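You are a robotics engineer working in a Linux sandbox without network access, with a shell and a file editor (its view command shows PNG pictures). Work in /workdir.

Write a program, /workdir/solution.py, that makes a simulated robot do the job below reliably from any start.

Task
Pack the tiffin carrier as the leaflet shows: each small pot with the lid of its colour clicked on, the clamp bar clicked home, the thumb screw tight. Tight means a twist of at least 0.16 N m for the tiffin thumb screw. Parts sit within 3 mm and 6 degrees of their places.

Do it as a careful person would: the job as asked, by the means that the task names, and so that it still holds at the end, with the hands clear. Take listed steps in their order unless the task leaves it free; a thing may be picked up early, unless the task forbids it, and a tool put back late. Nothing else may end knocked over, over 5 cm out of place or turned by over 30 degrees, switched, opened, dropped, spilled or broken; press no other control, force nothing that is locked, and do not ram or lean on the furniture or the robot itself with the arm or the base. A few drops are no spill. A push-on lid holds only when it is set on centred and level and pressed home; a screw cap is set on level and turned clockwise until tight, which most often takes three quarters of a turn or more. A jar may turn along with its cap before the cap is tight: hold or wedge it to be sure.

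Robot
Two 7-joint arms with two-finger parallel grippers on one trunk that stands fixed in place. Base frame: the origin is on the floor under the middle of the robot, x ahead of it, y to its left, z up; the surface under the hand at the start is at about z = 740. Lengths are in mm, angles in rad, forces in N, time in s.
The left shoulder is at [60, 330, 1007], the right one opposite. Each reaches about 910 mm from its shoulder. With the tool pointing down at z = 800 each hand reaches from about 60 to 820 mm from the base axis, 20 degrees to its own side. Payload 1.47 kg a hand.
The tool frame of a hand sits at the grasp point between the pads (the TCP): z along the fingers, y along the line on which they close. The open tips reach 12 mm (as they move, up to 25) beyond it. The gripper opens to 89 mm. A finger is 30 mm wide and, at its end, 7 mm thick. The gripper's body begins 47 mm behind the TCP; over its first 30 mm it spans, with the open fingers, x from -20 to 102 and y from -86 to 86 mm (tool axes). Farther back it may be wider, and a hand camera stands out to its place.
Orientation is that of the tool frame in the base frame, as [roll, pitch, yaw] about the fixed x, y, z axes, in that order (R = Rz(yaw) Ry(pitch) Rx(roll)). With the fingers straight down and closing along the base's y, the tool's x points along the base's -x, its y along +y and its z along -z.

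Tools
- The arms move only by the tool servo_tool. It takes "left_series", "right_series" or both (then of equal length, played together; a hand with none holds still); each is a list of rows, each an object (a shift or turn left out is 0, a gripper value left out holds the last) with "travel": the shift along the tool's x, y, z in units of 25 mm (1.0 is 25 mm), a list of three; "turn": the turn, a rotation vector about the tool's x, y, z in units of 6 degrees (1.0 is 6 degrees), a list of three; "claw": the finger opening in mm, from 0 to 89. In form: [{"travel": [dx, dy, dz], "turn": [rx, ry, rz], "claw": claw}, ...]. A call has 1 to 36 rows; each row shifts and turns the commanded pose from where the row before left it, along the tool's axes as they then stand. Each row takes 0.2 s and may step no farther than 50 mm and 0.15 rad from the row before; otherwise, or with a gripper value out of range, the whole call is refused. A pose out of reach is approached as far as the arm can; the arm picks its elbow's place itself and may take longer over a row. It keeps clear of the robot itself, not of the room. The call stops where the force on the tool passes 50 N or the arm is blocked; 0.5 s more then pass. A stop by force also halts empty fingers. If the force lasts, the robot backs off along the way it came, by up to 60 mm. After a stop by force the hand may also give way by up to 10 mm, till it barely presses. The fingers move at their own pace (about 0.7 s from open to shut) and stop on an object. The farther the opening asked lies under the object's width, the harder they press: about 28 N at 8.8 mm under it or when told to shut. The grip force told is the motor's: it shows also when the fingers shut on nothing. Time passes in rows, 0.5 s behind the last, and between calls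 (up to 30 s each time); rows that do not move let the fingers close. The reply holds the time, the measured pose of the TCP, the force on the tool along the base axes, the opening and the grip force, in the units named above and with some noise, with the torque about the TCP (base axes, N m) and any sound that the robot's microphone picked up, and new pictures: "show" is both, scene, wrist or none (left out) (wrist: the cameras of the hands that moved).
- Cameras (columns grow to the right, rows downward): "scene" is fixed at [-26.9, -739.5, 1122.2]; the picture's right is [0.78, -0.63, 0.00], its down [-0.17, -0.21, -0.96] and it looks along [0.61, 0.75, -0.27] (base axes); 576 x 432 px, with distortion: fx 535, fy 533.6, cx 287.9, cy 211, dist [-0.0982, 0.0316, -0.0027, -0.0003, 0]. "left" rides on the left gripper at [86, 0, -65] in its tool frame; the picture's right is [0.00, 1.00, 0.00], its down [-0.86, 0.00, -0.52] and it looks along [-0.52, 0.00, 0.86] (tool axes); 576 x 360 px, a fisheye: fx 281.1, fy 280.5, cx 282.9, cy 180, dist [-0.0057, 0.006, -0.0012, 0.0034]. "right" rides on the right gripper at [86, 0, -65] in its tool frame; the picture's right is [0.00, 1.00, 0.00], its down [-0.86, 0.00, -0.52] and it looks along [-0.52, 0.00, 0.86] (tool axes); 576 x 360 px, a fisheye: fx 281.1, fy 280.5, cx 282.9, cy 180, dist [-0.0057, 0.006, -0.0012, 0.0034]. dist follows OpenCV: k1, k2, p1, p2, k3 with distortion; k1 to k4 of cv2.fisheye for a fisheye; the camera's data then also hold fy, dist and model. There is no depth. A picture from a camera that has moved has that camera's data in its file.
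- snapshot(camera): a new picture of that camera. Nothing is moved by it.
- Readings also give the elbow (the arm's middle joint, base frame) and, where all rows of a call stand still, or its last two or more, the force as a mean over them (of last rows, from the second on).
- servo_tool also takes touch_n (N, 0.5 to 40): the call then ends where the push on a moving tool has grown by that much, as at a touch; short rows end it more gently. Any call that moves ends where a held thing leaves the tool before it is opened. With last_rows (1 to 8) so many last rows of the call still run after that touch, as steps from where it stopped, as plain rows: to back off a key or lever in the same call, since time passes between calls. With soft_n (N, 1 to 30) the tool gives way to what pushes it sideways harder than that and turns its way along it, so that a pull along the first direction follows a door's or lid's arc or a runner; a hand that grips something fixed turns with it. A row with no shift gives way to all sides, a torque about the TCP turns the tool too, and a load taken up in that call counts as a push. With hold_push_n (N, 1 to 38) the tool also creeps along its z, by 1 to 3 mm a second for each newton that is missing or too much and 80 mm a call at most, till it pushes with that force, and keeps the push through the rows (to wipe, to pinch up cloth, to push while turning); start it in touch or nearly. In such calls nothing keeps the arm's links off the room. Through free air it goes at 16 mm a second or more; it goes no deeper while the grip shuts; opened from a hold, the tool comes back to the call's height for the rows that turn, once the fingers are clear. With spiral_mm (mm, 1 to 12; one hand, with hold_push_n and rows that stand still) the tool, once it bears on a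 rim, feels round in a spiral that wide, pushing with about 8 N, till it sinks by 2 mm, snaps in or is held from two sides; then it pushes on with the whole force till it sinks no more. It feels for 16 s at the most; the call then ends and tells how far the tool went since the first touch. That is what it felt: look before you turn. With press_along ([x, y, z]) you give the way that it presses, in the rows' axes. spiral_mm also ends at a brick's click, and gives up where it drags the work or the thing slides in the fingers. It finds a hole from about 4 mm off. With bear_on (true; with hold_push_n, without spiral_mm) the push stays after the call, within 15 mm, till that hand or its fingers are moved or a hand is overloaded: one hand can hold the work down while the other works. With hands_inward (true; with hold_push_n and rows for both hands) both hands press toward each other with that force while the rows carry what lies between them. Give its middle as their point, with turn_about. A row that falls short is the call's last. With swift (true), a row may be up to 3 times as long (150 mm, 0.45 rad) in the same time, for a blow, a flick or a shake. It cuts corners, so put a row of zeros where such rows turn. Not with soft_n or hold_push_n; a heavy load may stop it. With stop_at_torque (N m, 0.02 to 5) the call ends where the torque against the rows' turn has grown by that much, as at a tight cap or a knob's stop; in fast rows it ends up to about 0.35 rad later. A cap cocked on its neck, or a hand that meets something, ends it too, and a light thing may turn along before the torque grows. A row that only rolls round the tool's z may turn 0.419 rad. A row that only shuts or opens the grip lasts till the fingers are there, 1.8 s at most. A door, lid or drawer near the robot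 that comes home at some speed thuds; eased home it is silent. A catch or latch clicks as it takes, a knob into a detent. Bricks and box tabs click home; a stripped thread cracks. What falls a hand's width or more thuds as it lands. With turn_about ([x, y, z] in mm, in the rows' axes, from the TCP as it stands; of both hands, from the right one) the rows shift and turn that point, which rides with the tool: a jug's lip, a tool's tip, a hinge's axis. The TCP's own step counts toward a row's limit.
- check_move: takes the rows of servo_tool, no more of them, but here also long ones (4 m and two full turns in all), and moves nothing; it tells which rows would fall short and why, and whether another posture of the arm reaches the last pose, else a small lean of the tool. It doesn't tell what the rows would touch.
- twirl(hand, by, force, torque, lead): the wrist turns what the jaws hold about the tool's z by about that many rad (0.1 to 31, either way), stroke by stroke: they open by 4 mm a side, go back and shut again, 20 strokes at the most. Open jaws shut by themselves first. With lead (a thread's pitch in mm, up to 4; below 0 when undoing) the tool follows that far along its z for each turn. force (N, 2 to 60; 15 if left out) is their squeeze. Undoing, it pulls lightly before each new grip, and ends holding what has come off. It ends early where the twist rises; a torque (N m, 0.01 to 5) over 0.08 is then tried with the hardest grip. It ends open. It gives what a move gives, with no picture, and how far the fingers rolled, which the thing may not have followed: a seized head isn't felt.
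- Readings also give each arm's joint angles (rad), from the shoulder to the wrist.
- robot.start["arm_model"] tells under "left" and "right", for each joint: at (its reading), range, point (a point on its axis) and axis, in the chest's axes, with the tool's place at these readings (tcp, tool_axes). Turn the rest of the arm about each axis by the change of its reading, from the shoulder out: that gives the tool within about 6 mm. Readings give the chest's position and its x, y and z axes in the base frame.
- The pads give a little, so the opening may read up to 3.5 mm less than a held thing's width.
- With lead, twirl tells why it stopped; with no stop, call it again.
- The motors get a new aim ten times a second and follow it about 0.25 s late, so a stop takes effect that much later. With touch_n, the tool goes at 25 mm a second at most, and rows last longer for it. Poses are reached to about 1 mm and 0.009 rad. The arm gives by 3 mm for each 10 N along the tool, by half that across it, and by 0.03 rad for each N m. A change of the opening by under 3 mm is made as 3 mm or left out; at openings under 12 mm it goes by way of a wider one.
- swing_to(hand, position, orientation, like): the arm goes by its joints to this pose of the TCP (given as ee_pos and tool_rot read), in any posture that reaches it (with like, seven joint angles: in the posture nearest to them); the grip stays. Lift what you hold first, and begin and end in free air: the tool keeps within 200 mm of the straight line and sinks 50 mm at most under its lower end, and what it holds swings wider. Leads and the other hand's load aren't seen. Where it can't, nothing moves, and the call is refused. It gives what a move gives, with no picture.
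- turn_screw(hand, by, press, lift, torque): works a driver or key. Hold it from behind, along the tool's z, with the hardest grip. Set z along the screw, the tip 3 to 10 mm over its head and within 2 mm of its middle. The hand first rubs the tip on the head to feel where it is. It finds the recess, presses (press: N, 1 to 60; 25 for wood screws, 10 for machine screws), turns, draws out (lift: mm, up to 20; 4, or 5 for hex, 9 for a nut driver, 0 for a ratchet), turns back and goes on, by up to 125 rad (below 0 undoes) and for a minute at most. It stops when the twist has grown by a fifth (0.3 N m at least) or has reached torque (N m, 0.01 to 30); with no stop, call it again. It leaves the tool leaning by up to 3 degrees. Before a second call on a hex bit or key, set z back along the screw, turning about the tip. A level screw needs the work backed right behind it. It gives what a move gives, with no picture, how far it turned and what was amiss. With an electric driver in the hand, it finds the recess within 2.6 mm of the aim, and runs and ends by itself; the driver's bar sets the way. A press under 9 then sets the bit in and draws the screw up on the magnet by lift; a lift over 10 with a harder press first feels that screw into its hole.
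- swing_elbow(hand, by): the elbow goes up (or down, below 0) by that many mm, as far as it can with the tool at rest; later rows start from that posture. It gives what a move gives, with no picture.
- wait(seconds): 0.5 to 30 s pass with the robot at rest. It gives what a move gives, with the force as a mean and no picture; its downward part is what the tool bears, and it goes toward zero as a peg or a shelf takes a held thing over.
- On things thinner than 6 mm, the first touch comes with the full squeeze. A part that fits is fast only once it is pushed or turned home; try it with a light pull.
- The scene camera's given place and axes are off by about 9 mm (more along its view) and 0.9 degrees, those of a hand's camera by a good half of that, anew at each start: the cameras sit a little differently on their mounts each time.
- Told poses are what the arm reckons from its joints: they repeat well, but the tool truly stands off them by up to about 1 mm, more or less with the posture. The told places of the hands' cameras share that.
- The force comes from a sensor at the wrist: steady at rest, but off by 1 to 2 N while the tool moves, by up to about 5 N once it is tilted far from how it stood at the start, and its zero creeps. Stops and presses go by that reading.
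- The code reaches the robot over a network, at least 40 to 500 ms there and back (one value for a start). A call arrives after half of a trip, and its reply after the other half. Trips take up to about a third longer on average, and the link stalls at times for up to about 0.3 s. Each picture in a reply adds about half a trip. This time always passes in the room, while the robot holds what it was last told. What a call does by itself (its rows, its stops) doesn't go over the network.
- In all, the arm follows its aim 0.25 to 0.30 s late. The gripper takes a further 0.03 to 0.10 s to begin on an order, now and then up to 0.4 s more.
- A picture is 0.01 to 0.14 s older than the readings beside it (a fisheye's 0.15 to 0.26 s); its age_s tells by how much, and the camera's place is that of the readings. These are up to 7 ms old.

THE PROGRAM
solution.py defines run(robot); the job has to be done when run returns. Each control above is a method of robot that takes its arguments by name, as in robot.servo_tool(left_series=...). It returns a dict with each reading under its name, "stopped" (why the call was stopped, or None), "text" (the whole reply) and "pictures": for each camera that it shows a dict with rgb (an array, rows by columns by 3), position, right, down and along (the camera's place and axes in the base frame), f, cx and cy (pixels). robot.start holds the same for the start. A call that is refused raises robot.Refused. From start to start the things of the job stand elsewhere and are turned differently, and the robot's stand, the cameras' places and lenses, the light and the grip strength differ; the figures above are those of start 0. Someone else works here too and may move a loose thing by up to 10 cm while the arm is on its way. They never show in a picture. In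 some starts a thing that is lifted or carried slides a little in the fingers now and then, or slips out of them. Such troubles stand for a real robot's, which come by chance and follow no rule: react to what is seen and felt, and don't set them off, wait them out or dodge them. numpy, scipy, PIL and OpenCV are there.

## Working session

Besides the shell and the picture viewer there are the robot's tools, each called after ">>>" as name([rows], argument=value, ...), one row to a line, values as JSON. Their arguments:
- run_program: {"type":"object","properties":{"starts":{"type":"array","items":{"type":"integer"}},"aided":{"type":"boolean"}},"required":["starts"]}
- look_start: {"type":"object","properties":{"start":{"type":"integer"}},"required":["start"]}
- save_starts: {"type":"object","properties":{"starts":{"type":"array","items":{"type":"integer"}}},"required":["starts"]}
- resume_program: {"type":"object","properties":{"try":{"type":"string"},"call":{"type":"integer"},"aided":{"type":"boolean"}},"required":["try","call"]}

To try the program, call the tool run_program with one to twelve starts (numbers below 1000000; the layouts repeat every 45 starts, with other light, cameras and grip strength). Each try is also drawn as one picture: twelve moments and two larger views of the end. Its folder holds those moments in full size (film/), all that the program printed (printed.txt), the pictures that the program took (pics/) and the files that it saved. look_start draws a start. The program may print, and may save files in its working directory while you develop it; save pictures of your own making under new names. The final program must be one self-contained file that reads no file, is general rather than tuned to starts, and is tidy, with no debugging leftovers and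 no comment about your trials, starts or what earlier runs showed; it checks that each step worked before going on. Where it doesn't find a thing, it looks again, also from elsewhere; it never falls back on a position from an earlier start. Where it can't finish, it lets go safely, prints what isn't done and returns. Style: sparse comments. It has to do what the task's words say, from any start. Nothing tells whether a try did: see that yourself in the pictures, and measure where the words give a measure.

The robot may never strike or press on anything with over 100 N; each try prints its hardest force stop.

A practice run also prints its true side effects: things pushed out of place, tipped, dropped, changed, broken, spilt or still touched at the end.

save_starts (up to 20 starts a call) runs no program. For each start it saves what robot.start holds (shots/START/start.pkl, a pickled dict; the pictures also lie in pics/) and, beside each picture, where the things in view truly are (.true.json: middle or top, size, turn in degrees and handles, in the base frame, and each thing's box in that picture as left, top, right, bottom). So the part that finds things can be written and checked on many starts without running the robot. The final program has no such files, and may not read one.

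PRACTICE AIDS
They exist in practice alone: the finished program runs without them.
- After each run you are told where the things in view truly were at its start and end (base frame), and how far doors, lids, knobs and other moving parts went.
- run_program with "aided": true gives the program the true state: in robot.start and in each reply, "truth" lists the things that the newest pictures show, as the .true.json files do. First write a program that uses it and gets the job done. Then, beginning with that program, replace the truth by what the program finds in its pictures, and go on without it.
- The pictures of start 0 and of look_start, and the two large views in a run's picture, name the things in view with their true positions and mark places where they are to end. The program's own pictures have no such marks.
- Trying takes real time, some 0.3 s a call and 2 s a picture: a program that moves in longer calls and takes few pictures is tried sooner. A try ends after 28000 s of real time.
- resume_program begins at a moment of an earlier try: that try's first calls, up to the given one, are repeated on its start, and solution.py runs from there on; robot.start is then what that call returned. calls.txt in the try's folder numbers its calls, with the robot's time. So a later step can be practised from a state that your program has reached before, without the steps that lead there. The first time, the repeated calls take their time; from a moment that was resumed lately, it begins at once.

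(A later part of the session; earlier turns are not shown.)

>>> run_program(starts=[1], aided=true)

```text
start 1: the program ran to its end; ended at 180 s after 94 calls; force stops 0; side effects: none; picture: runs/007_start1/film.png
truly, at the start (base frame, mm): rice tin middle [543.0, 249.0, 774.0], turned 177.0 degrees; dal tin middle [512.0, 433.0, 774.0], turned -154.0 degrees; egg curry tin middle [310.0, 513.0, 774.0], turned -103.0 degrees; divided tin middle [320.0, 265.0, 774.0], turned -90.0 degrees; chutney pot middle [267.0, 128.0, 764.0], turned 131.0 degrees; laddoo middle [288.0, -330.0, 768.0], turned 47.0 degrees; pickle pot middle [329.0, -164.0, 764.0], turned -161.0 degrees; laddoo middle [321.0, 9.0, 768.0], turned 168.0 degrees; tiffin lid middle [463.0, -56.0, 765.0], turned 86.0 degrees; chutney pot lid middle [247.0, 6.0, 758.0], turned 12.0 degrees; pickle pot lid middle [417.0, -276.0, 758.0], turned -28.0 degrees; tiffin clamp bar middle [485.0, -255.0, 770.0], turned -90.0 degrees; tiffin thumb screw middle [273.0, -255.0, 767.0], turned 116.0 degrees; tiffin frame middle [450.0, 90.0, 856.0], turned -90.0 degrees; tiffin parts board middle [400.0, 90.0, 757.0], turned -90.0 degrees; tiffin leaflet middle [737.0, 22.0, 873.0], turned -89.0 degrees
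truly, at the end (base frame, mm): rice tin middle [451.0, 89.0, 780.0], turned 90.0 degrees; dal tin middle [451.0, 89.0, 820.0], turned 90.0 degrees; egg curry tin middle [451.0, 90.0, 860.0], turned 90.0 degrees; divided tin middle [451.0, 90.0, 900.0], turned -90.0 degrees; chutney pot middle [267.0, 128.0, 764.0], turned 131.0 degrees; laddoo middle [288.0, -330.0, 768.0], turned 47.0 degrees; pickle pot middle [329.0, -164.0, 764.0], turned -161.0 degrees; laddoo middle [321.0, 9.0, 768.0], turned 168.0 degrees; tiffin lid middle [463.0, -56.0, 765.0], turned 86.0 degrees; chutney pot lid middle [247.0, 6.0, 758.0], turned 12.0 degrees; pickle pot lid middle [417.0, -276.0, 758.0], turned -28.0 degrees; tiffin clamp bar middle [485.0, -255.0, 770.0], turned -90.0 degrees; tiffin thumb screw middle [275.0, -254.0, 767.0], turned 26.0 degrees; tiffin frame middle [450.0, 90.0, 856.0], turned -90.0 degrees; tiffin parts board middle [400.0, 90.0, 757.0], turned -90.0 degrees
 (left hand): the force on the tool changed by as muc []
bottom [450.35  89.97 796.37]
after [451.49  88.74 797.29] rot [  1.35   0.05 -89.78] sc 0.85 n 190
   TRUE dal tin [451.0, 89.0, 820.0] 90.0 0 [798.0, 843.0]
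frame [449.06  89.26 752.  ] rot [  0.     0.   -90.74] sc 0.88 n 289
   TRUE tiffin frame [450.0, 90.0, 856.0] -90.0 0 [752.0, 961.0]
   TRUE egg curry tin [310.0, 513.0, 774.0] -103.0 0 [752.0, 797.0]
egg curry tin [310.43 512.75 752.  ] rot [   0.      0.   -103.39] sc 1.00 n 157
down p [365.5 499.9 805. ] yaw -103.6 F [-0.2  0.5 -0.4] T [-0.06 -0.03  0.  ] w 25.9 gf 0.1  []
hover [449.82  89.3  970.05] rot [-0.76 -0.03 90.57] sc 0.75 n 121
   TRUE egg curry tin [449.0, 89.0, 994.0] 90.0 1 [970.0, 1017.0]
in p [394.7  89.4 969.2] yaw 89.4 F [-0.3  0.2 -3.5] T [-0.03  0.12  0.  ] w 5.7 gf 27.7  []
low p [394.6  89.6 905.7] yaw 89.4 F [-0.3  0.  -3.1] T [0.   0.11 0.  ] w 5.7 gf 27.4  []
seat p [395.1  89.  891.2] yaw 89.4 F [-0.4  0.1 -2. ] T [ 0.02 -0.04  0.  ] w 5.7 gf 27.5 stopped in row 18 (left hand): the force on the tool changed by as muc []
bottom [450.94  89.19 836.05]
after [451.43  88.43 837.61] rot [  1.47  -0.16 -89.97] sc 0.87 n 186
   TRUE egg curry tin [451.0, 89.0, 860.0] 90.0 0 [838.0, 883.0]
frame [449.5   89.63 752.  ] rot [  0.     0.   -90.56] sc 0.88 n 192
   TRUE tiffin frame [450.0, 90.0, 856.0] -90.0 0 [752.0, 961.0]
   TRUE divided tin [320.0, 265.0, 774.0] -90.0 0 [752.0, 797.0]
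divided tin [320.2  265.45 752.  ] rot [  0.     0.   -90.35] sc 0.70 n 156
down p [264.4 266.1 805.9] yaw 89.5 F [-0.2  0.1 -0.5] T [-0.01 -0.02  0.  ] w 25.9 gf 0.0  []
hover [451.48  91.02 971.69] rot [  1.18  -0.37 -88.87] sc 0.76 n 120
   TRUE divided tin [451.0, 91.0, 995.0] -89.0 0 [972.0, 1018.0]
in p [393.4  90.8 969.5] yaw 88.9 F [-0.5  0.2 -1.4] T [-0.03 -0.01  0.  ] w 5.7 gf 27.0  []
low p [395.4  91.2 946.2] yaw 88.9 F [-0.6  0.  -1.8] T [ 0.   -0.03  0.  ] w 5.7 gf 27.3  []
seat p [395.6  90.4 932. ] yaw 89.3 F [-0.9  0.1  0. ] T [-0.08 -0.11 -0.03] w 5.7 gf 27.3 stopped in row 18 (left hand): the force on the tool changed by as muc []
bottom [451.19  89.93 876.4 ]
after [451.93  90.24 877.34] rot [  1.13   0.52 -90.53] sc 0.74 n 163
   TRUE divided tin [451.0, 90.0, 900.0] -90.0 0 [878.0, 923.0]
frame [451.78  89.5  752.  ] rot [  0.     0.   -88.77] sc 0.74 n 84
   TRUE tiffin frame [450.0, 90.0, 856.0] -90.0 0 [752.0, 961.0]
park p [ 330.   399.8 1049.8] yaw -179.8 F [-0.2  0.3 -0.6] T [-0.05 -0.03  0.01] w 88.8 gf 0.1  []
```

```bash
cd /workdir; ls; ls src dev runs; cat src/a_head.py src/b_dims.py src/c_arm.py
```

```text
__pycache__
dev
pics
runs
shots
solution.py
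src
start0
dev:
a.png
b.png
base.py
c.png
d.png
geo1.py
geo2.py
geo3.py
leaf.py
mk.sh
mount1.pkl
sheet.py
sheet0.png
sheet1.png
show.py
t1.py
t2.py
t3.py
tab.py

runs:
002_start1
003_start1
004_start1
005_start1
006_start1
007_start1

src:
a_head.py
b_dims.py
c_arm.py
d_view.py
e_shapes.py
"""Packs the tiffin carrier in the order of its leaflet. Lengths in mm, angles in rad, base frame."""
import cv2
import numpy as np
from scipy import ndimage
from scipy.optimize import least_squares
from scipy.spatial.transform import Rotation

rad, norm = np.radians, np.linalg.norm
UP = np.array([0.0, 0.0, 1.0])
DOWN = np.diag([-1.0, 1.0, -1.0])


class Trouble(Exception):
    pass


def turn(vector):
    return cv2.Rodrigues(np.asarray(vector, float))[0]


def rotvec(R):
    return Rotation.from_matrix(R).as_rotvec()


def spin(angle):
    return turn(UP * angle)


def heading(angle):
    return np.array([np.cos(angle), np.sin(angle), 0.0])


def bearing(v):
    return np.arctan2(v[1], v[0])


def wrap(angle, period=2 * np.pi):
    return (angle + period / 2) % period - period / 2


def unit(v):
    return v / norm(v)


def at(p, z):
    return np.array([p[0], p[1], z], float)


def down(yaw):
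    """Fingers down, the camera looking towards this bearing."""
    return spin(yaw) @ DOWN


def yaw_of(R):
    return bearing(R[:, 1]) - np.pi / 2


def align(a, b):
    """The smallest turn that takes direction a to direction b."""
    axis = np.cross(a, b)
    return turn(axis / max(norm(axis), 1e-9) * np.arctan2(norm(axis), a @ b))


def tip_depth(opening):
    """How far the finger tips reach beyond the TCP."""
    return float(np.interp(opening, [0, 20, 34, 42, 60, 75, 89], [24.4, 25.1, 24.6, 23.8, 21.0, 17.3, 12.2]))


BOARD, TABLE = 752.0, 740.0
TIN_RADIUS, TIN_HEIGHT, LUG_TOP = 57.3, 45.0, 38.3
BASE_HEIGHT, FRAME_HEIGHT = 6.3, 209.0


# ---------------------------------------------------------------- arms

class Arm:
    def __init__(self, robot, side, state):
        self.robot, self.side, self.state = robot, side, state
        model = robot.start['arm_model'][side]
        chest = np.array(robot.start['chest position'])
        self.rest, self.limits = np.array(model['at']), np.array(model['range'])
        self.points = np.array(model['point']) + chest
        self.axes = np.array([unit(np.array(a)) for a in model['axis']])
        self.tcp = np.array(model['tcp']) + chest
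        self.tool = Rotation.from_matrix(np.array(model['tool_axes']).T).as_matrix()
        self.shoulder = self.points[0]
        self.mount = np.zeros(7)

    def reading(self, name):
        return np.array(self.state[f'{self.side}_{name}'], float)

    p = property(lambda self: self.reading('ee_pos'))
    R = property(lambda self: Rotation.from_euler('xyz', self.reading('tool_rot')).as_matrix())
    q = property(lambda self: self.reading('joint angles'))
    width = property(lambda self: float(self.reading('width')))
    force = property(lambda self: self.reading('ft_force'))

    def call(self, control, **args):
        reply = getattr(self.robot, control)(**args)
        self.state.update(reply)
        return reply

    def chain(self, q):
        R, t, points, axes = np.eye(3), np.zeros(3), [], []
        for point, axis, change in zip(self.points, self.axes, q - self.rest):
            points.append(R @ point + t)
            axes.append(R @ axis)
            step = turn(axis * change)
            R, t = R @ step, t + R @ (point - step @ point)
        return R @ self.tcp + t, R @ self.tool, np.array(points), np.array(axes)

    def solve(self, p, R, q):
        """Joint angles near q for this pose, the last joint unbounded; None if out of reach."""
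        q = q.copy()
        for _ in range(40):
            here, axes_here, points, axes = self.chain(q)
            error = np.r_[(p - here) / 300, rotvec(R @ axes_here.T)]
            if norm(error) < 1e-3:
                return q
            J = np.c_[np.cross(axes, here - points) / 300, axes].T
            step = J.T @ np.linalg.solve(J @ J.T + 2e-3 * np.eye(6), error)
            q += step * min(1, 0.4 / np.abs(step).max())
            q[:6] = np.clip(q[:6], self.limits[:6, 0], self.limits[:6, 1])
        return None

    def path(self, p, R, step=45.0, laps=0, start=None):
        """Poses along a straight line, the turn split into a lean and a roll about the tool's z."""
        p0, R0 = start or (self.p, self.R)
        lean = rotvec(align(R0[:, 2], R[:, 2]))
        roll = rotvec((turn(lean) @ R0).T @ R)[2] + 2 * np.pi * laps
        n = int(max(1, np.ceil(norm(p - p0) / step), np.ceil(np.hypot(norm(lean), roll) / 0.14)))
        return [(p0 + (p - p0) * s, turn(lean * s) @ R0 @ spin(roll * s)) for s in np.arange(1, n + 1) / n]

    def follow(self, poses, q):
        for p, R in poses[len(poses) % 3 or 3:][::3] + poses[-1:]:
            q = self.solve(p, R, q)
            if q is None:
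                break
        return q

    def play(self, poses, claw=None, **options):
        for first in range(0, len(poses), 36):
            p0, R0, rows = self.p, self.R, []
            if first:
                p0, R0 = poses[first - 1]
            for p, R in poses[first:first + 36]:
                rows.append({'travel': (R0.T @ (p - p0) / 25).tolist(), 'turn': (rotvec(R0.T @ R) / rad(6)).tolist()})
                p0, R0 = p, R
            if claw is not None:
                rows[0]['claw'] = float(claw)
            reply = self.rows(rows, **options)
            if reply['stopped']:
                break
        return reply

    def rows(self, rows, **options):
        return self.call('servo_tool', **{self.side + '_series': rows}, **options)

    def go(self, p, R=None, step=45.0, claw=None, **options):
        """Straight to a pose, rolling the way that keeps the last joint within its range."""
        p, R = np.array(p, float), self.R if R is None else R
        laps = 0
        if norm(rotvec(self.R.T @ R)) > 0.1 or norm((p - self.p)[:2]) > 30:
            q = self.follow(self.path(p, R), self.q)
            if q is not None and abs(q[6]) > np.pi:
                _, tool, _, axes = self.chain(q)
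                laps = -int(np.sign(q[6] * (axes[6] @ tool[:, 2])))
        return self.play(self.path(p, R, step, laps), claw, **options)

    def grip(self, opening):
        return self.rows([{'claw': float(np.clip(opening, 0, 89))}])

    def settle(self, p, R):
        for _ in range(4):
            if norm(self.p - p) < 0.5 and norm(rotvec(self.R.T @ R)) < 0.006:
                break
            self.go(p, R)

    def shift(self, by, **options):
        return self.go(self.p + by, **options)

    def look(self):
        return View(self.rows([{}], show='wrist')['pictures'][self.side], self)
```

```bash
cd /workdir; cat src/d_view.py src/e_shapes.py
```

```text
# ---------------------------------------------------------------- pictures

CAMERA_AT = np.array([86.3, 0.0, -64.2])
CAMERA_AXES = np.array([[0, 1, 0], [-0.856, 0, -0.517], [-0.517, 0, 0.856]]).T
OPPONENT = np.array([[0.58, 0.58, 0.58], [1.4, -1.4, 0], [0.8, 0.8, -1.6]], np.float32).T


def sample(image, pixels):
    flat = np.asarray(pixels, np.float32).reshape(pixels.shape[0], -1, 2)
    values = cv2.remap(image, flat[..., 0], flat[..., 1], cv2.INTER_LINEAR, borderValue=0)
    return values.reshape(pixels.shape[:-1] + image.shape[2:])


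class View:
    """A hand camera's picture; its place follows from the tool's pose and the arm's mount estimate."""

    def __init__(self, picture, arm):
        self.arm, self.p, self.width = arm, arm.p, arm.width
        self.rgb = cv2.GaussianBlur(picture['rgb'].astype(np.float32), (0, 0), 0.6)
        self.colour = self.rgb @ OPPONENT
        told = np.array([picture[k] for k in ('right', 'down', 'along')]).T
        self.told_axes = Rotation.from_matrix(told).as_matrix()
        self.R = Rotation.from_matrix(told @ CAMERA_AXES.T).as_matrix()
        self.focal = np.array([picture['f'], picture.get('fy', picture['f'])])
        self.middle = np.array([picture['cx'], picture['cy']])
        self.dist = np.r_[np.array(picture['dist'], float)[:4][::-1], 1.0]
        self.clear = self.clear_pixels()

    @property
    def eye(self):
        return self.p + self.R @ (CAMERA_AT + self.arm.mount[3:6])

    @property
    def axes(self):
        return self.told_axes @ turn(self.arm.mount[:3])

    def project(self, points):
        d = (np.asarray(points, float) - self.eye) @ self.axes
        r = np.hypot(d[..., 0], d[..., 1]) + 1e-9
        angle = np.arctan2(r, d[..., 2])
        stretch = angle * np.polyval(self.dist, np.minimum(angle, 1.3) ** 2) / r * (1 + self.arm.mount[6])
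        return d[..., :2] * stretch[..., None] * self.focal + self.middle

    def ray(self, pixels):
        m = (np.asarray(pixels, float) - self.middle) / self.focal / (1 + self.arm.mount[6])
        r = norm(m, axis=-1) + 1e-9
        angle = r
        for _ in range(4):
            angle = r / np.polyval(self.dist, angle ** 2)
        return np.concatenate([m * (np.sin(angle) / r)[..., None], np.cos(angle)[..., None]], -1) @ self.axes.T

    def hit(self, pixels, z):
        d = self.ray(pixels)
        return self.eye + d * ((z - self.eye[2]) / d[..., 2])[..., None]

    def clear_pixels(self):
        """Where the picture shows the room rather than the fingers or the lens's dark corners."""
        rows, columns = self.rgb.shape[:2]
        clear = np.zeros((rows, columns), np.uint8)
        cv2.circle(clear, tuple(self.middle.astype(int).tolist()), 280, 1, -1)
        clear[[0, 1, -2, -1]] = clear[:, [0, 1, -2, -1]] = 0
        half, tip = self.width / 2, tip_depth(self.width)
        margin = 1.0 if self.arm.mount.any() else 5.0
        for side in (-1, 1):
            pad = [(x * (15 + margin), side * (half + y), tip + z) for x in (-1, 1)
                   for y, z in ((-margin, margin), (7 + margin, margin), (-margin, -40), (12 + margin, -40))]
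            link = [(x * (16 + margin), side * y, z) for x in (-1, 1)
                    for y, z in ((half, tip - 38), (half + 32, tip - 38), (half + 40, tip - 52), (0, -55), (50, -75))]
            for part in (pad, link):
                outline = cv2.convexHull(self.project(self.p + np.array(part) @ self.R.T).astype(np.int32))
                cv2.fillConvexPoly(clear, outline, 0)
        return clear.astype(np.float32)

    def seek(self, points, tangents, kind, reach):
        """The edge nearest to each point of a curve: its pixel, the curve's normal and the edge's strength."""
        pixels = self.project(points)
        along = self.project(points + tangents * 0.1) - pixels
        along /= norm(along, axis=1, keepdims=True) + 1e-9
        normal = along[:, ::-1] * [1, -1]
        zoom = np.ones(len(points))
        if kind == 'ridge':
            zoom = np.clip(0.8 * self.focal[0] / norm(points - self.eye, axis=1), 1, 2.5)
        offsets = np.arange(-reach - 2, reach + 2.1, 0.5)
        grid = pixels[:, None] + (normal * zoom[:, None])[:, None] * offsets[:, None]
        profile = sum(sample(self.colour, grid + along[:, None] * k) for k in (-1, 0, 1)) / 3
        if kind == 'ridge':
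            light = profile[..., 0]
            response = light[:, 4:-4] - 0.7 * np.maximum(light[:, :-8], light[:, 8:]) \
                - 0.3 * np.minimum(light[:, :-8], light[:, 8:])
        else:
            change = profile[:, 5:-3] - profile[:, 3:-5]
            response = norm(change * ([0.3, 1, 1] if kind == 'hue' else [1, 1, 1]), axis=2)
        offsets = offsets[4:-4]
        peaks = (response[:, 1:-1] >= response[:, :-2]) & (response[:, 1:-1] > response[:, 2:])
        merit = response[:, 1:-1] * peaks * np.exp(-0.7 * (offsets[1:-1] / reach) ** 2)
        best, row = merit.argmax(1) + 1, np.arange(len(points))
        low, top, high = (response[row, best + k] for k in (-1, 0, 1))
        shift = offsets[best] + 0.25 * np.clip((high - low) / np.maximum(2 * top - low - high, 1e-6), -1, 1)
        found = pixels + normal * (shift * zoom)[:, None]
        seen = sample(self.clear, np.stack([pixels, found], 1)).min(1) > 0.99
        strength = np.where(merit.max(1) > 0, np.clip(top / 12, 0, 1), 0)
        return found[seen], normal[seen], strength[seen], seen


# ---------------------------------------------------------------- outlines
# A shape gives its visible curves (points, tangents, kind of edge) for an eye in the thing's own frame.

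def arc(radius, z, kind, middle=0.0, half=np.pi, spacing=2.5):
    angles = middle + np.linspace(-half, half, int(max(6, 2 * half * radius / spacing)), endpoint=False)
    cos, sin = np.cos(angles), np.sin(angles)
    return np.c_[radius * cos, radius * sin, np.full(len(cos), z)], np.c_[-sin, cos, 0 * cos], kind


def line(a, b, kind='step', spacing=2.5):
    a, b = np.array(a, float), np.array(b, float)
    s = np.linspace(0.1, 0.9, int(max(2, norm(b - a) / spacing)))[:, None]
    return a + (b - a) * s, np.tile(unit(b - a), (len(s), 1)), kind


def drum(eye, radius, bottom, top, kind, crease=False):
    """The silhouette of a cylinder."""
    towards, half = bearing(eye), np.arccos(min(1, radius / max(norm(eye[:2]), 1e-6)))
    spacing = min(2.5, radius / 10)
    curves = [arc(radius, z, kind, towards + np.pi, np.pi - half, spacing) for z, faces in
              ((top, eye[2] > top), (bottom, eye[2] < bottom)) if faces]
    if half > 0.1:
        curves += [arc(radius, z, kind, towards, half, spacing) for z, faces in
                   ((top, eye[2] > top), (bottom, eye[2] < bottom)) if crease or not faces]
        curves += [line(at(radius * heading(towards + a), bottom), at(radius * heading(towards + a), top), kind, spacing)
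                   for a in (-half, half)]
    return curves


def residuals(marks, R, p):
    return np.concatenate([((view.project(p + points @ R.T) - found) * normal).sum(1) * weight
                           for view, points, found, normal, weight in marks])


class Fit:
    """A shape's pose, fitted to the edges in some views. free: which of x, y, z, roll, pitch, yaw may change."""

    def __init__(self, views, shape, p, R=None, free='xy', reaches=(8, 4, 2.5, 2)):
        self.p, self.R = np.array(p, float), np.eye(3) if R is None else R
        self.score, self.count, self.marks = 0.0, 0, []
        index = ['xyzabc'.index(letter) for letter in free]
        for reach in reaches:
            self.marks = self.gather(views, shape, reach)
            self.count = sum(len(mark[1]) for mark in self.marks)
            if self.count < 12:
                self.score = 0.0
                return
            x = least_squares(lambda x: np.r_[residuals(self.marks, *self.moved(index, x)), x * 0.05],
                              np.zeros(len(index)), loss='cauchy', f_scale=reach / 4, max_nfev=12).x
            self.R, self.p = self.moved(index, x)
            weight = np.concatenate([mark[4] for mark in self.marks])
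            self.score = np.mean(weight * (np.abs(residuals(self.marks, self.R, self.p)) < 0.9 * weight))

    def moved(self, index, x):
        change = np.zeros(6)
        change[index] = x
        return turn(change[3:] / 50) @ self.R, self.p + change[:3]

    def gather(self, views, shape, reach):
        marks = []
        for view in views:
            for points, tangents, kind in shape(self.R.T @ (view.eye - self.p)):
                found, normal, weight, seen = view.seek(self.p + points @ self.R.T, tangents @ self.R.T, kind, reach)
                if seen.any():
                    marks.append((view, points[seen], found, normal, weight))
        merged = []
        for view in views:
            own = [mark[1:] for mark in marks if mark[0] is view]
            if own:
                merged.append((view, *map(np.concatenate, zip(*own))))
        return merged


def tin_rim(eye):
    return [arc(TIN_RADIUS, TIN_HEIGHT, 'ridge')]


def tin_lugs(eye):
    curves = []
    for end in (-1, 1):
        slope = -end * unit(eye - [end * 65, 0, LUG_TOP])[[0, 2]]
        start = 60.5 + (TIN_HEIGHT - LUG_TOP + 1) * max(0, slope[0] / abs(slope[1]))
        if start < 67:
            curves += [line([end * start, y, LUG_TOP], [end * 71, y, LUG_TOP], 'ridge', 0.7) for y in (-10.8, 10.8)]
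    return curves


def tin_shape(eye):
    return tin_rim(eye) + tin_lugs(eye)


def frame_shape(level=0.0):
    """The frame's outline above this height; the uprights stand on its x axis."""
    def shape(eye):
        curves = [] if level else [arc(58, BASE_HEIGHT, 'step')]
        for end in (-1, 1):
            corners = np.array([[end * x, y, 0] for x in (61.3, 64.3) for y in (-7.5, 7.5)])
            angles = [wrap(bearing(corner - eye) - bearing(corners.mean(0) - eye)) for corner in corners]
            for corner in corners[[np.argmin(angles), np.argmax(angles)]]:
                curves.append(line(at(corner, level + 5), at(corner, 198), 'step', 2.5 if not level else 1.5))
            curves.append(line([end * 62.8, -4.5, FRAME_HEIGHT], [end * 62.8, 4.5, FRAME_HEIGHT], 'ridge', 0.7))
        return curves
    return shape


def pot_shape(eye):
    return drum(eye, 16.8, 0.3, 24, 'hue')


def cap_shape(eye):
    return drum(eye, 19.6, 0.8, 11.6, 'hue')


def laddoo_shape(eye):
    middle = np.array([0, 0, 15.3])
    distance = norm(eye - middle)
    points, tangents, kind = arc(16.8 * np.sqrt(1 - (16.8 / distance) ** 2), 16.8 ** 2 / distance, 'hue', spacing=1.5)
    R = align(UP, unit(eye - middle))
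    return [(middle + points @ R.T, tangents @ R.T, kind)]


def lid_shape(eye):
    return [arc(58.6, 7.2, 'step')] + drum(eye, 11.2, 10.5, 25.3, 'step')


def bar_shape(eye):
    curves = [arc(5.1, 16, 'step', spacing=1), arc(11, 16, 'step', bearing(eye) + np.pi, 1.2, 1)]
    for end in (-1, 1):
        curves += [line([end * x, -y, 12], [end * x, y, 12], spacing=1) for x, y in ((68.5, 11.8), (65.4, 8.6), (60.3, 8.6))]
        for side in (-1, 1):
            curves += [line([end * a, side * y, 12], [end * b, side * y, 12], spacing=1.5)
                       for a, b, y in ((12, 57, 8.6), (56, 68.5, 11.8))]
    return curves


def screw_shape(eye):
    """Origin in the middle of the head, z away from the shank."""
    curves = drum(eye, 14.8, -7, 7, 'hue')
    for points, tangents, kind in drum(eye, 3.9, -30.5, -12, 'hue'):
        through = points + (eye - points) * ((-7 - points[:, 2]) / (eye[2] - points[:, 2] + 1e-6))[:, None]
        seen = (points[:, 2] < -12.5) & ((eye[2] < -7) | (norm(through[:, :2], axis=1) > 16))
        if seen.any():
            curves.append((points[seen], tangents[seen], kind))
    return curves


def holder_shape(eye):
    return [arc(5.4, 22, 'step', spacing=0.7), arc(14, 22, 'step', spacing=1.5)]
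```

```bash
cd /workdir; cat dev/t2.py dev/t3.py dev/geo1.py dev/geo2.py dev/show.py dev/mk.sh dev/tab.py
```

```text
import pickle
SHOTS=[]; TRUTH={}
def brief(a, tag=''):
    s=a.state
    print(tag, 'p',a.p,'yaw %.1f'%np.degrees(yaw_of(a.R)),'F',a.force,'T',a.reading('torque'),'w',a.width,'gf',a.reading('grasp_force'),(s['stopped'] or '')[:70],[l[:150] for l in s['text'].split('\n') if not l.startswith(('left_','right_','chest','clock','stopped','stops so')) and 'joints allow' not in l])
def upd(r):
    for t in r.get('truth') or []: TRUTH[t['name']]=t
def look(a,tag=''):
    r=a.rows([{}],show='wrist'); upd(r)
    SHOTS.append(dict(tag=tag,side=a.side,pic=r['pictures'][a.side],p=a.p,R=a.R,w=a.width,truth=r.get('truth')))
    pickle.dump(SHOTS,open('shots.pkl','wb'))
    return View(r['pictures'][a.side],a)
def tr(n):
    t=TRUTH[n]; print('   TRUE',n,t['centre'],t['yaw'],t['tilt'],t['foot_top_z']); return t
def setup(robot):
    np.set_printoptions(precision=2,suppress=True,linewidth=200)
    st=dict(robot.start); upd(st)
    L,Rr=Arm(robot,'left',st),Arm(robot,'right',st)
    L.mount=np.array([-.4/57.3,.38/57.3,-.45/57.3,1.2,-1.3,1.3,-.004]); Rr.mount=np.array([0,0,.48/57.3,-4.95,-.8,2.46,.001])
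    return L,Rr
def desc(f): return f"{f.p} rot {np.degrees(Rotation.from_matrix(f.R).as_euler('xyz'))} sc {f.score:.2f} n {f.count}"
def roll_of(a,p,yaw): return wrap(yaw-bearing(p-a.shoulder)-np.pi)
def run(robot):
    a,Rr=setup(robot)
    Rr.go([380,-300,1050],down(rad(-90)))
    F=np.array([450,90,752.]); RF=spin(rad(-90))
    vs=[]
    for y in (90,270):
        a.go(at(F,1010),down(rad(y))); vs.append(look(a,'frame'))
    f=Fit(vs,frame_shape(),F,RF,'xyc'); print('frame',desc(f)); F,RF=f.p,f.R
    z=758
    for k,name in enumerate(['rice tin','dal tin','egg curry tin','divided tin']):
        t=tr(name); c=at(t['centre'],752); Rt=spin(rad(t['yaw']))
        s=min((1,-1),key=lambda s:abs(roll_of(a,c+s*57*Rt[:,1],bearing(s*Rt[:,1])-np.pi/2)))
        out=s*Rt[:,1]; g=c+56.8*out
        R=down(bearing(out)-np.pi/2)   # tool y outwards
        a.go(at(g,1010),R,claw=26)
        a.go(at(g,797+25+25),R)
        v=look(a,'pre')
        f=Fit([v],tin_shape,c,Rt,'xyc'); print(name,desc(f))
        out=s*f.R[:,1]; g=f.p+56.2*out; R=down(bearing(out)-np.pi/2)
        a.go(at(g,797+25+5),R)
        a.go(at(g,797+25-16),R,step=2,touch_n=4); brief(a,'down')
        a.grip(0)
        hp,hR=a.R.T@(f.p-a.p),a.R.T@f.R
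        a.go(at(a.p,1030),step=25)
        opts=[RF,RF@spin(np.pi)]
        want=min(opts,key=lambda W:(W@hR.T@-hp)[0])
        R=want@hR.T; a.go(at(F,972)-R@hp,R,step=25)
        v=look(a,'hover'); f=Fit([v],tin_shape,a.p+a.R@hp,a.R@hR,'xyzabc'); print('hover',desc(f)); tr(name)
        hp,hR=a.R.T@(f.p-a.p),a.R.T@f.R; R=want@hR.T
        a.go(at(F,964)-R@hp,R); a.settle(at(F,964)-R@hp,R)
        a.go(at(F,915)-R@hp,R,step=2,touch_n=5); brief(a,'in')
        if z+12<915: a.go(at(F,z+12)-R@hp,R,step=5,touch_n=5); brief(a,'low')
        a.settle(at(F,z+12)-R@hp,R)
        a.go(at(F,z-8)-R@hp,R,step=1,touch_n=5); brief(a,'seat'); print('bottom',(a.p+a.R@hp)); z=(a.p+a.R@hp)[2]
        a.grip(16)
        a.go(at(a.p,1010)); v=look(a,'after')
        f=Fit([v],tin_shape,at(F,z),RF,'xyzabc'); print('after',desc(f)); tr(name)
        f=Fit([v],frame_shape(z+45-752),F,RF,'xyc'); print('frame',desc(f)); tr('tiffin frame')
        z+=42
    a.go([330,400,1050],down(rad(180)),claw=89); brief(a,'park')
import pickle,sys,types
exec(open('src/a_head.py').read()); exec(open('src/d_view.py').read())
sys.path.insert(0,'dev'); from show import sheet
np.set_printoptions(precision=2,suppress=True,linewidth=200)
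arms={s:types.SimpleNamespace(mount=np.zeros(7)) for s in('left','right')}
def load(path):
    S=pickle.load(open(path,'rb')); V=[]
    for s in S:
        a=arms[s['side']]; a.p=s['p']; a.width=s['w']
        v=View(s['pic'],a); v.raw=s['pic']['rgb']; V.append(v)
    return S,V
def plan(v,c,half,z,k=4,grid=10,R=np.eye(3)):
    hx,hy=(half,half) if np.isscalar(half) else half
    X,Y=np.meshgrid(np.arange(-hx,hx,1/k),np.arange(-hy,hy,1/k))
    P=at(c,z)+np.stack([-Y,-X,0*X],-1)@R.T
    uv=v.project(P).astype(np.float32)
    im=cv2.remap(v.raw,uv[...,0],uv[...,1],cv2.INTER_CUBIC)
    if grid:
        for g in range(-200,201,grid):
            for h in range(-200,201,grid):
                cv2.circle(im,(int((g+hx)*k),int((h+hy)*k)),2 if g==0 or h==0 else 1,(0,255,255),-1)
    return im
def overlay(v,shape,R,p,k=3,marks=None,box=None):
    cs=shape(R.T@(v.eye-p)); uv=np.vstack([v.project(p+c[0]@R.T) for c in cs])
    im=cv2.resize(v.raw,None,fx=k,fy=k,interpolation=cv2.INTER_CUBIC)
    for u in uv: cv2.circle(im,tuple(((u+.5)*k-.5).round().astype(int).tolist()),1,(0,255,255),-1)
    if box:
        c=((uv.min(0)+uv.max(0))/2*k).astype(int); im=np.pad(im,((box,box),(box,box),(0,0))); c=np.clip(c,0,[576*k,360*k])+box
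        im=im[c[1]-box//2:c[1]+box//2,c[0]-box//2:c[0]+box//2]
    return im[::-1,::-1].copy()
exec(open('dev/geo1.py').read())
S,V=load('runs/005_start1/shots.pkl')
def calib(side,things,free_dims=False):
    a=arms[side]
    for it,reach in enumerate((8,4,2.5,2,2)):
        marks=[]
        for t in things:
            ms=[]
            for i in t['views']:
                f=Fit([V[i]],t['shape'],t['p'],reaches=(reach,) if it>1 else (8,4,2))
                if f.score>0.4 and f.count>30: ms+=f.marks
                if it==4: print(t['name'],i,f.p,round(f.score,2),f.count)
            marks.append(ms)
        sc=np.array([.01]*3+[5]*3+[.01])
        def res(x):
            a.mount=x[:7]*sc
            out=[x[:7]*1]
            for k,(t,ms) in enumerate(zip(things,marks)):
                d=x[7+4*k:11+4*k]
                out+=[residuals([(m[0],m[1]*[1+d[3]/100,1+d[3]/100,1],*m[2:]) for m in ms],np.eye(3),t['p']+d[:3]),[d[2]*3]]
            return np.concatenate(out)
        x=least_squares(res,np.r_[a.mount/sc,np.zeros(4*len(things))],loss='cauchy',f_scale=.7).x; r=res(x)
        for k,t in enumerate(things): t['p'][:2]+=x[7+4*k:9+4*k]
        print(side,a.mount*[57.3,57.3,57.3,1,1,1,100],np.median(abs(r)),x[7:].reshape(-1,4)[:,2:].ravel())
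tin=lambda e:[arc(58,0,'ridge')]
T=lambda n,s,p,v:dict(name=n,shape=s,p=np.array(p,float),views=v)
calib('left',[T('div',tin,[320,265,797],[0,1,2,3,4,25,26,27]),T('rice',tin,[543,249,797],[0,1,2,3,4,28]),T('dal',tin,[512,433,797],[0,1,2,3,4,29]),T('egg',tin,[310,513,797],[0,1,2,3,4,30])])
lid=lambda e:drum(e,20,0,11.5,'hue')
disc=lambda e:[arc(58,0,'step')]
calib('right',[T('rl',lid,[417,-276,752],[5,6,7,8,9,12,14,15,16,17]),T('gl',lid,[247,6,752],[5,6,7,8,9,19,21,22,23]),T('fr',disc,[450,90,757],[5,6,7,8,20,21,22,23,24]),T('lid',disc,[463,-56,760],[5,6,7,8,20,21,22,24])])
pickle.dump({s:a.mount for s,a in arms.items()},open('dev/mount1.pkl','wb'))
import pickle,sys
from PIL import Image, ImageDraw
def sheet(ims,out,cols,sc=1.0,labels=None):
    ims=[Image.fromarray(i) if not isinstance(i,Image.Image) else i for i in ims]
    ims=[i.resize((int(i.width*sc),int(i.height*sc)),Image.LANCZOS) for i in ims]
    w=max(i.width for i in ims);h=max(i.height for i in ims)
    o=Image.new('RGB',(w*cols,h*((len(ims)+cols-1)//cols)))
    for k,i in enumerate(ims):
        o.paste(i,(w*(k%cols),h*(k//cols)))
        if labels: ImageDraw.Draw(o).text((w*(k%cols)+3,h*(k//cols)+3),str(labels[k]),fill=(255,255,0))
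    o.save(out)
if __name__=='__main__':
    S=pickle.load(open(sys.argv[1],'rb')); idx=eval(sys.argv[4])
    sheet([S[i]['pic']['rgb'][::-1,::-1].copy() for i in idx],'dev/a.png',int(sys.argv[2]),float(sys.argv[3]),[f"{i} {S[i]['tag']}" for i in idx])
#!/bin/bash
cd /workdir; cat src/*.py "$@" > solution.py; python3 -m py_compile solution.py
import json,glob,sys
for s in range(int(sys.argv[1]),int(sys.argv[2])):
    d={}
    for c in ['scene','left','right']:
        for t in json.load(open(f'shots/{s}/pics/000_{c}.true.json'))['things']:
            d[(t['name'],tuple(t['centre']))]=t
    print('--',s)
    for k in sorted(d):
        t=d[k]; print('  ',t['name'],t['centre'],t['size'],t['yaw'],t['tilt'],t['foot_top_z'],{a:b for a,b in t.items() if a not in('name','centre','size','yaw','tilt','foot_top_z','box')})
```

```bash
cd /workdir; python3 dev/tab.py 1 3; ls start0/pics shots/1/pics runs/007_start1 runs/007_start1/film; tail -5 runs/007_start1/calls.txt; cat runs/007_start1/printed.txt | tail -30
```

```text
-- 1
   chutney pot [267.0, 128.0, 764.0] [34.0, 34.0, 24.0] 131.0 0 [752.0, 776.0] {}
   chutney pot lid [247.0, 6.0, 758.0] [40.0, 40.0, 12.0] 12.0 0 [752.0, 763.0] {}
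   dal tin [512.0, 433.0, 774.0] [142.0, 118.0, 45.0] -154.0 0 [752.0, 797.0] {}
   divided tin [320.0, 265.0, 774.0] [142.0, 118.0, 45.0] -90.0 0 [752.0, 797.0] {}
   egg curry tin [310.0, 513.0, 774.0] [142.0, 118.0, 45.0] -103.0 0 [752.0, 797.0] {}
   laddoo [288.0, -330.0, 768.0] [34.0, 34.0, 32.0] 47.0 0 [752.0, 784.0] {}
   laddoo [321.0, 9.0, 768.0] [34.0, 34.0, 32.0] 168.0 0 [752.0, 784.0] {}
   pickle pot [329.0, -164.0, 764.0] [34.0, 34.0, 24.0] -161.0 0 [752.0, 776.0] {}
   pickle pot lid [417.0, -276.0, 758.0] [40.0, 40.0, 12.0] -28.0 0 [752.0, 763.0] {}
   rice tin [543.0, 249.0, 774.0] [142.0, 118.0, 45.0] 177.0 0 [752.0, 797.0] {}
   tiffin clamp bar [485.0, -255.0, 770.0] [137.0, 24.0, 16.0] -90.0 0 [762.0, 778.0] {}
   tiffin frame [450.0, 90.0, 856.0] [135.0, 116.0, 209.0] -90.0 0 [752.0, 961.0] {}
   tiffin leaflet [737.0, 22.0, 873.0] [420.0, 193.0, 265.0] -89.0 0 [740.0, 1005.0] {}
   tiffin lid [463.0, -56.0, 765.0] [117.0, 117.0, 26.0] 86.0 0 [752.0, 778.0] {}
   tiffin parts board [400.0, 90.0, 757.0] [860.0, 330.0, 34.0] -90.0 0 [740.0, 774.0] {}
   tiffin thumb screw [273.0, -255.0, 767.0] [30.0, 30.0, 38.0] 116.0 90 [752.0, 782.0] {}
-- 2
   chutney pot [263.0, 151.0, 764.0] [34.0, 34.0, 24.0] 77.0 0 [752.0, 776.0] {}
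   chutney pot lid [375.0, 12.0, 758.0] [40.0, 40.0, 12.0] -106.0 0 [752.0, 763.0] {}
   dal tin [540.0, 512.0, 774.0] [142.0, 118.0, 45.0] -52.0 0 [752.0, 797.0] {}
   divided tin [320.0, 315.0, 774.0] [142.0, 118.0, 45.0] -90.0 0 [752.0, 797.0] {}
   egg curry tin [329.0, 509.0, 774.0] [142.0, 118.0, 45.0] -104.0 0 [752.0, 797.0] {}
   laddoo [279.0, -231.0, 768.0] [34.0, 34.0, 32.0] 27.0 0 [752.0, 784.0] {}
   laddoo [439.0, -234.0, 768.0] [34.0, 34.0, 32.0] 10.0 0 [752.0, 784.0] {}
   pickle pot [388.0, -117.0, 764.0] [34.0, 34.0, 24.0] 96.0 0 [752.0, 776.0] {}
   pickle pot lid [351.0, 156.0, 758.0] [40.0, 40.0, 12.0] 30.0 0 [752.0, 763.0] {}
   rice tin [496.0, 314.0, 774.0] [142.0, 118.0, 45.0] 171.0 0 [752.0, 797.0] {}
   tiffin clamp bar [485.0, -205.0, 770.0] [137.0, 24.0, 16.0] -90.0 0 [762.0, 778.0] {}
   tiffin frame [450.0, 140.0, 856.0] [135.0, 116.0, 209.0] -90.0 0 [752.0, 961.0] {}
   tiffin leaflet [780.0, 62.0, 873.0] [420.0, 193.0, 265.0] -105.0 0 [740.0, 1005.0] {}
   tiffin lid [485.0, -40.0, 765.0] [117.0, 117.0, 26.0] -90.0 0 [752.0, 778.0] {}
   tiffin parts board [400.0, 140.0, 757.0] [860.0, 330.0, 34.0] -90.0 0 [740.0, 774.0] {}
   tiffin thumb screw [249.0, 63.0, 767.0] [30.0, 30.0, 38.0] 108.0 90 [752.0, 782.0] {}
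runs/007_start1:
calls.txt
film
film.png
pics
printed.txt
shots.pkl
solution.py

runs/007_start1/film:
00_0s.png
01_12s.png
02_29s.png
03_39s.png
04_54s.png
05_67s.png
06_88s.png
07_103s.png
08_117s.png
09_136s.png
10_164s.png
11_180s.png

shots/1/pics:
000_left.json
000_left.png
000_left.true.json
000_right.json
000_right.png
000_right.true.json
000_scene.json
000_scene.png
000_scene.true.json

start0/pics:
000_left.json
000_left.png
000_right.json
000_right.png
000_scene.json
000_scene.png
90 173.0 s servo_tool
91 174.5 s servo_tool
92 175.5 s servo_tool
93 176.3 s servo_tool
94 179.5 s servo_tool
   TRUE dal tin [451.0, 89.0, 820.0] 90.0 0 [798.0, 843.0]
frame [449.06  89.26 752.  ] rot [  0.     0.   -90.74] sc 0.88 n 289
   TRUE tiffin frame [450.0, 90.0, 856.0] -90.0 0 [752.0, 961.0]
   TRUE egg curry tin [310.0, 513.0, 774.0] -103.0 0 [752.0, 797.0]
egg curry tin [310.43 512.75 752.  ] rot [   0.      0.   -103.39] sc 1.00 n 157
down p [365.5 499.9 805. ] yaw -103.6 F [-0.2  0.5 -0.4] T [-0.06 -0.03  0.  ] w 25.9 gf 0.1  []
hover [449.82  89.3  970.05] rot [-0.76 -0.03 90.57] sc 0.75 n 121
   TRUE egg curry tin [449.0, 89.0, 994.0] 90.0 1 [970.0, 1017.0]
in p [394.7  89.4 969.2] yaw 89.4 F [-0.3  0.2 -3.5] T [-0.03  0.12  0.  ] w 5.7 gf 27.7  []
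low p [394.6  89.6 905.7] yaw 89.4 F [-0.3  0.  -3.1] T [0.   0.11 0.  ] w 5.7 gf 27.4  []
seat p [395.1  89.  891.2] yaw 89.4 F [-0.4  0.1 -2. ] T [ 0.02 -0.04  0.  ] w 5.7 gf 27.5 stopped in row 18 (left hand): the force on the tool changed by as muc []
bottom [450.94  89.19 836.05]
after [451.43  88.43 837.61] rot [  1.47  -0.16 -89.97] sc 0.87 n 186
   TRUE egg curry tin [451.0, 89.0, 860.0] 90.0 0 [838.0, 883.0]
frame [449.5   89.63 752.  ] rot [  0.     0.   -90.56] sc 0.88 n 192
   TRUE tiffin frame [450.0, 90.0, 856.0] -90.0 0 [752.0, 961.0]
   TRUE divided tin [320.0, 265.0, 774.0] -90.0 0 [752.0, 797.0]
divided tin [320.2  265.45 752.  ] rot [  0.     0.   -90.35] sc 0.70 n 156
down p [264.4 266.1 805.9] yaw 89.5 F [-0.2  0.1 -0.5] T [-0.01 -0.02  0.  ] w 25.9 gf 0.0  []
hover [451.48  91.02 971.69] rot [  1.18  -0.37 -88.87] sc 0.76 n 120
   TRUE divided tin [451.0, 91.0, 995.0] -89.0 0 [972.0, 1018.0]
in p [393.4  90.8 969.5] yaw 88.9 F [-0.5  0.2 -1.4] T [-0.03 -0.01  0.  ] w 5.7 gf 27.0  []
low p [395.4  91.2 946.2] yaw 88.9 F [-0.6  0.  -1.8] T [ 0.   -0.03  0.  ] w 5.7 gf 27.3  []
seat p [395.6  90.4 932. ] yaw 89.3 F [-0.9  0.1  0. ] T [-0.08 -0.11 -0.03] w 5.7 gf 27.3 stopped in row 18 (left hand): the force on the tool changed by as muc []
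bottom [451.19  89.93 876.4 ]
after [451.93  90.24 877.34] rot [  1.13   0.52 -90.53] sc 0.74 n 163
   TRUE divided tin [451.0, 90.0, 900.0] -90.0 0 [878.0, 923.0]
frame [451.78  89.5  752.  ] rot [  0.     0.   -88.77] sc 0.74 n 84
   TRUE tiffin frame [450.0, 90.0, 856.0] -90.0 0 [752.0, 961.0]
park p [ 330.   399.8 1049.8] yaw -179.8 F [-0.2  0.3 -0.6] T [-0.05 -0.03  0.01] w 88.8 gf 0.1  []
```

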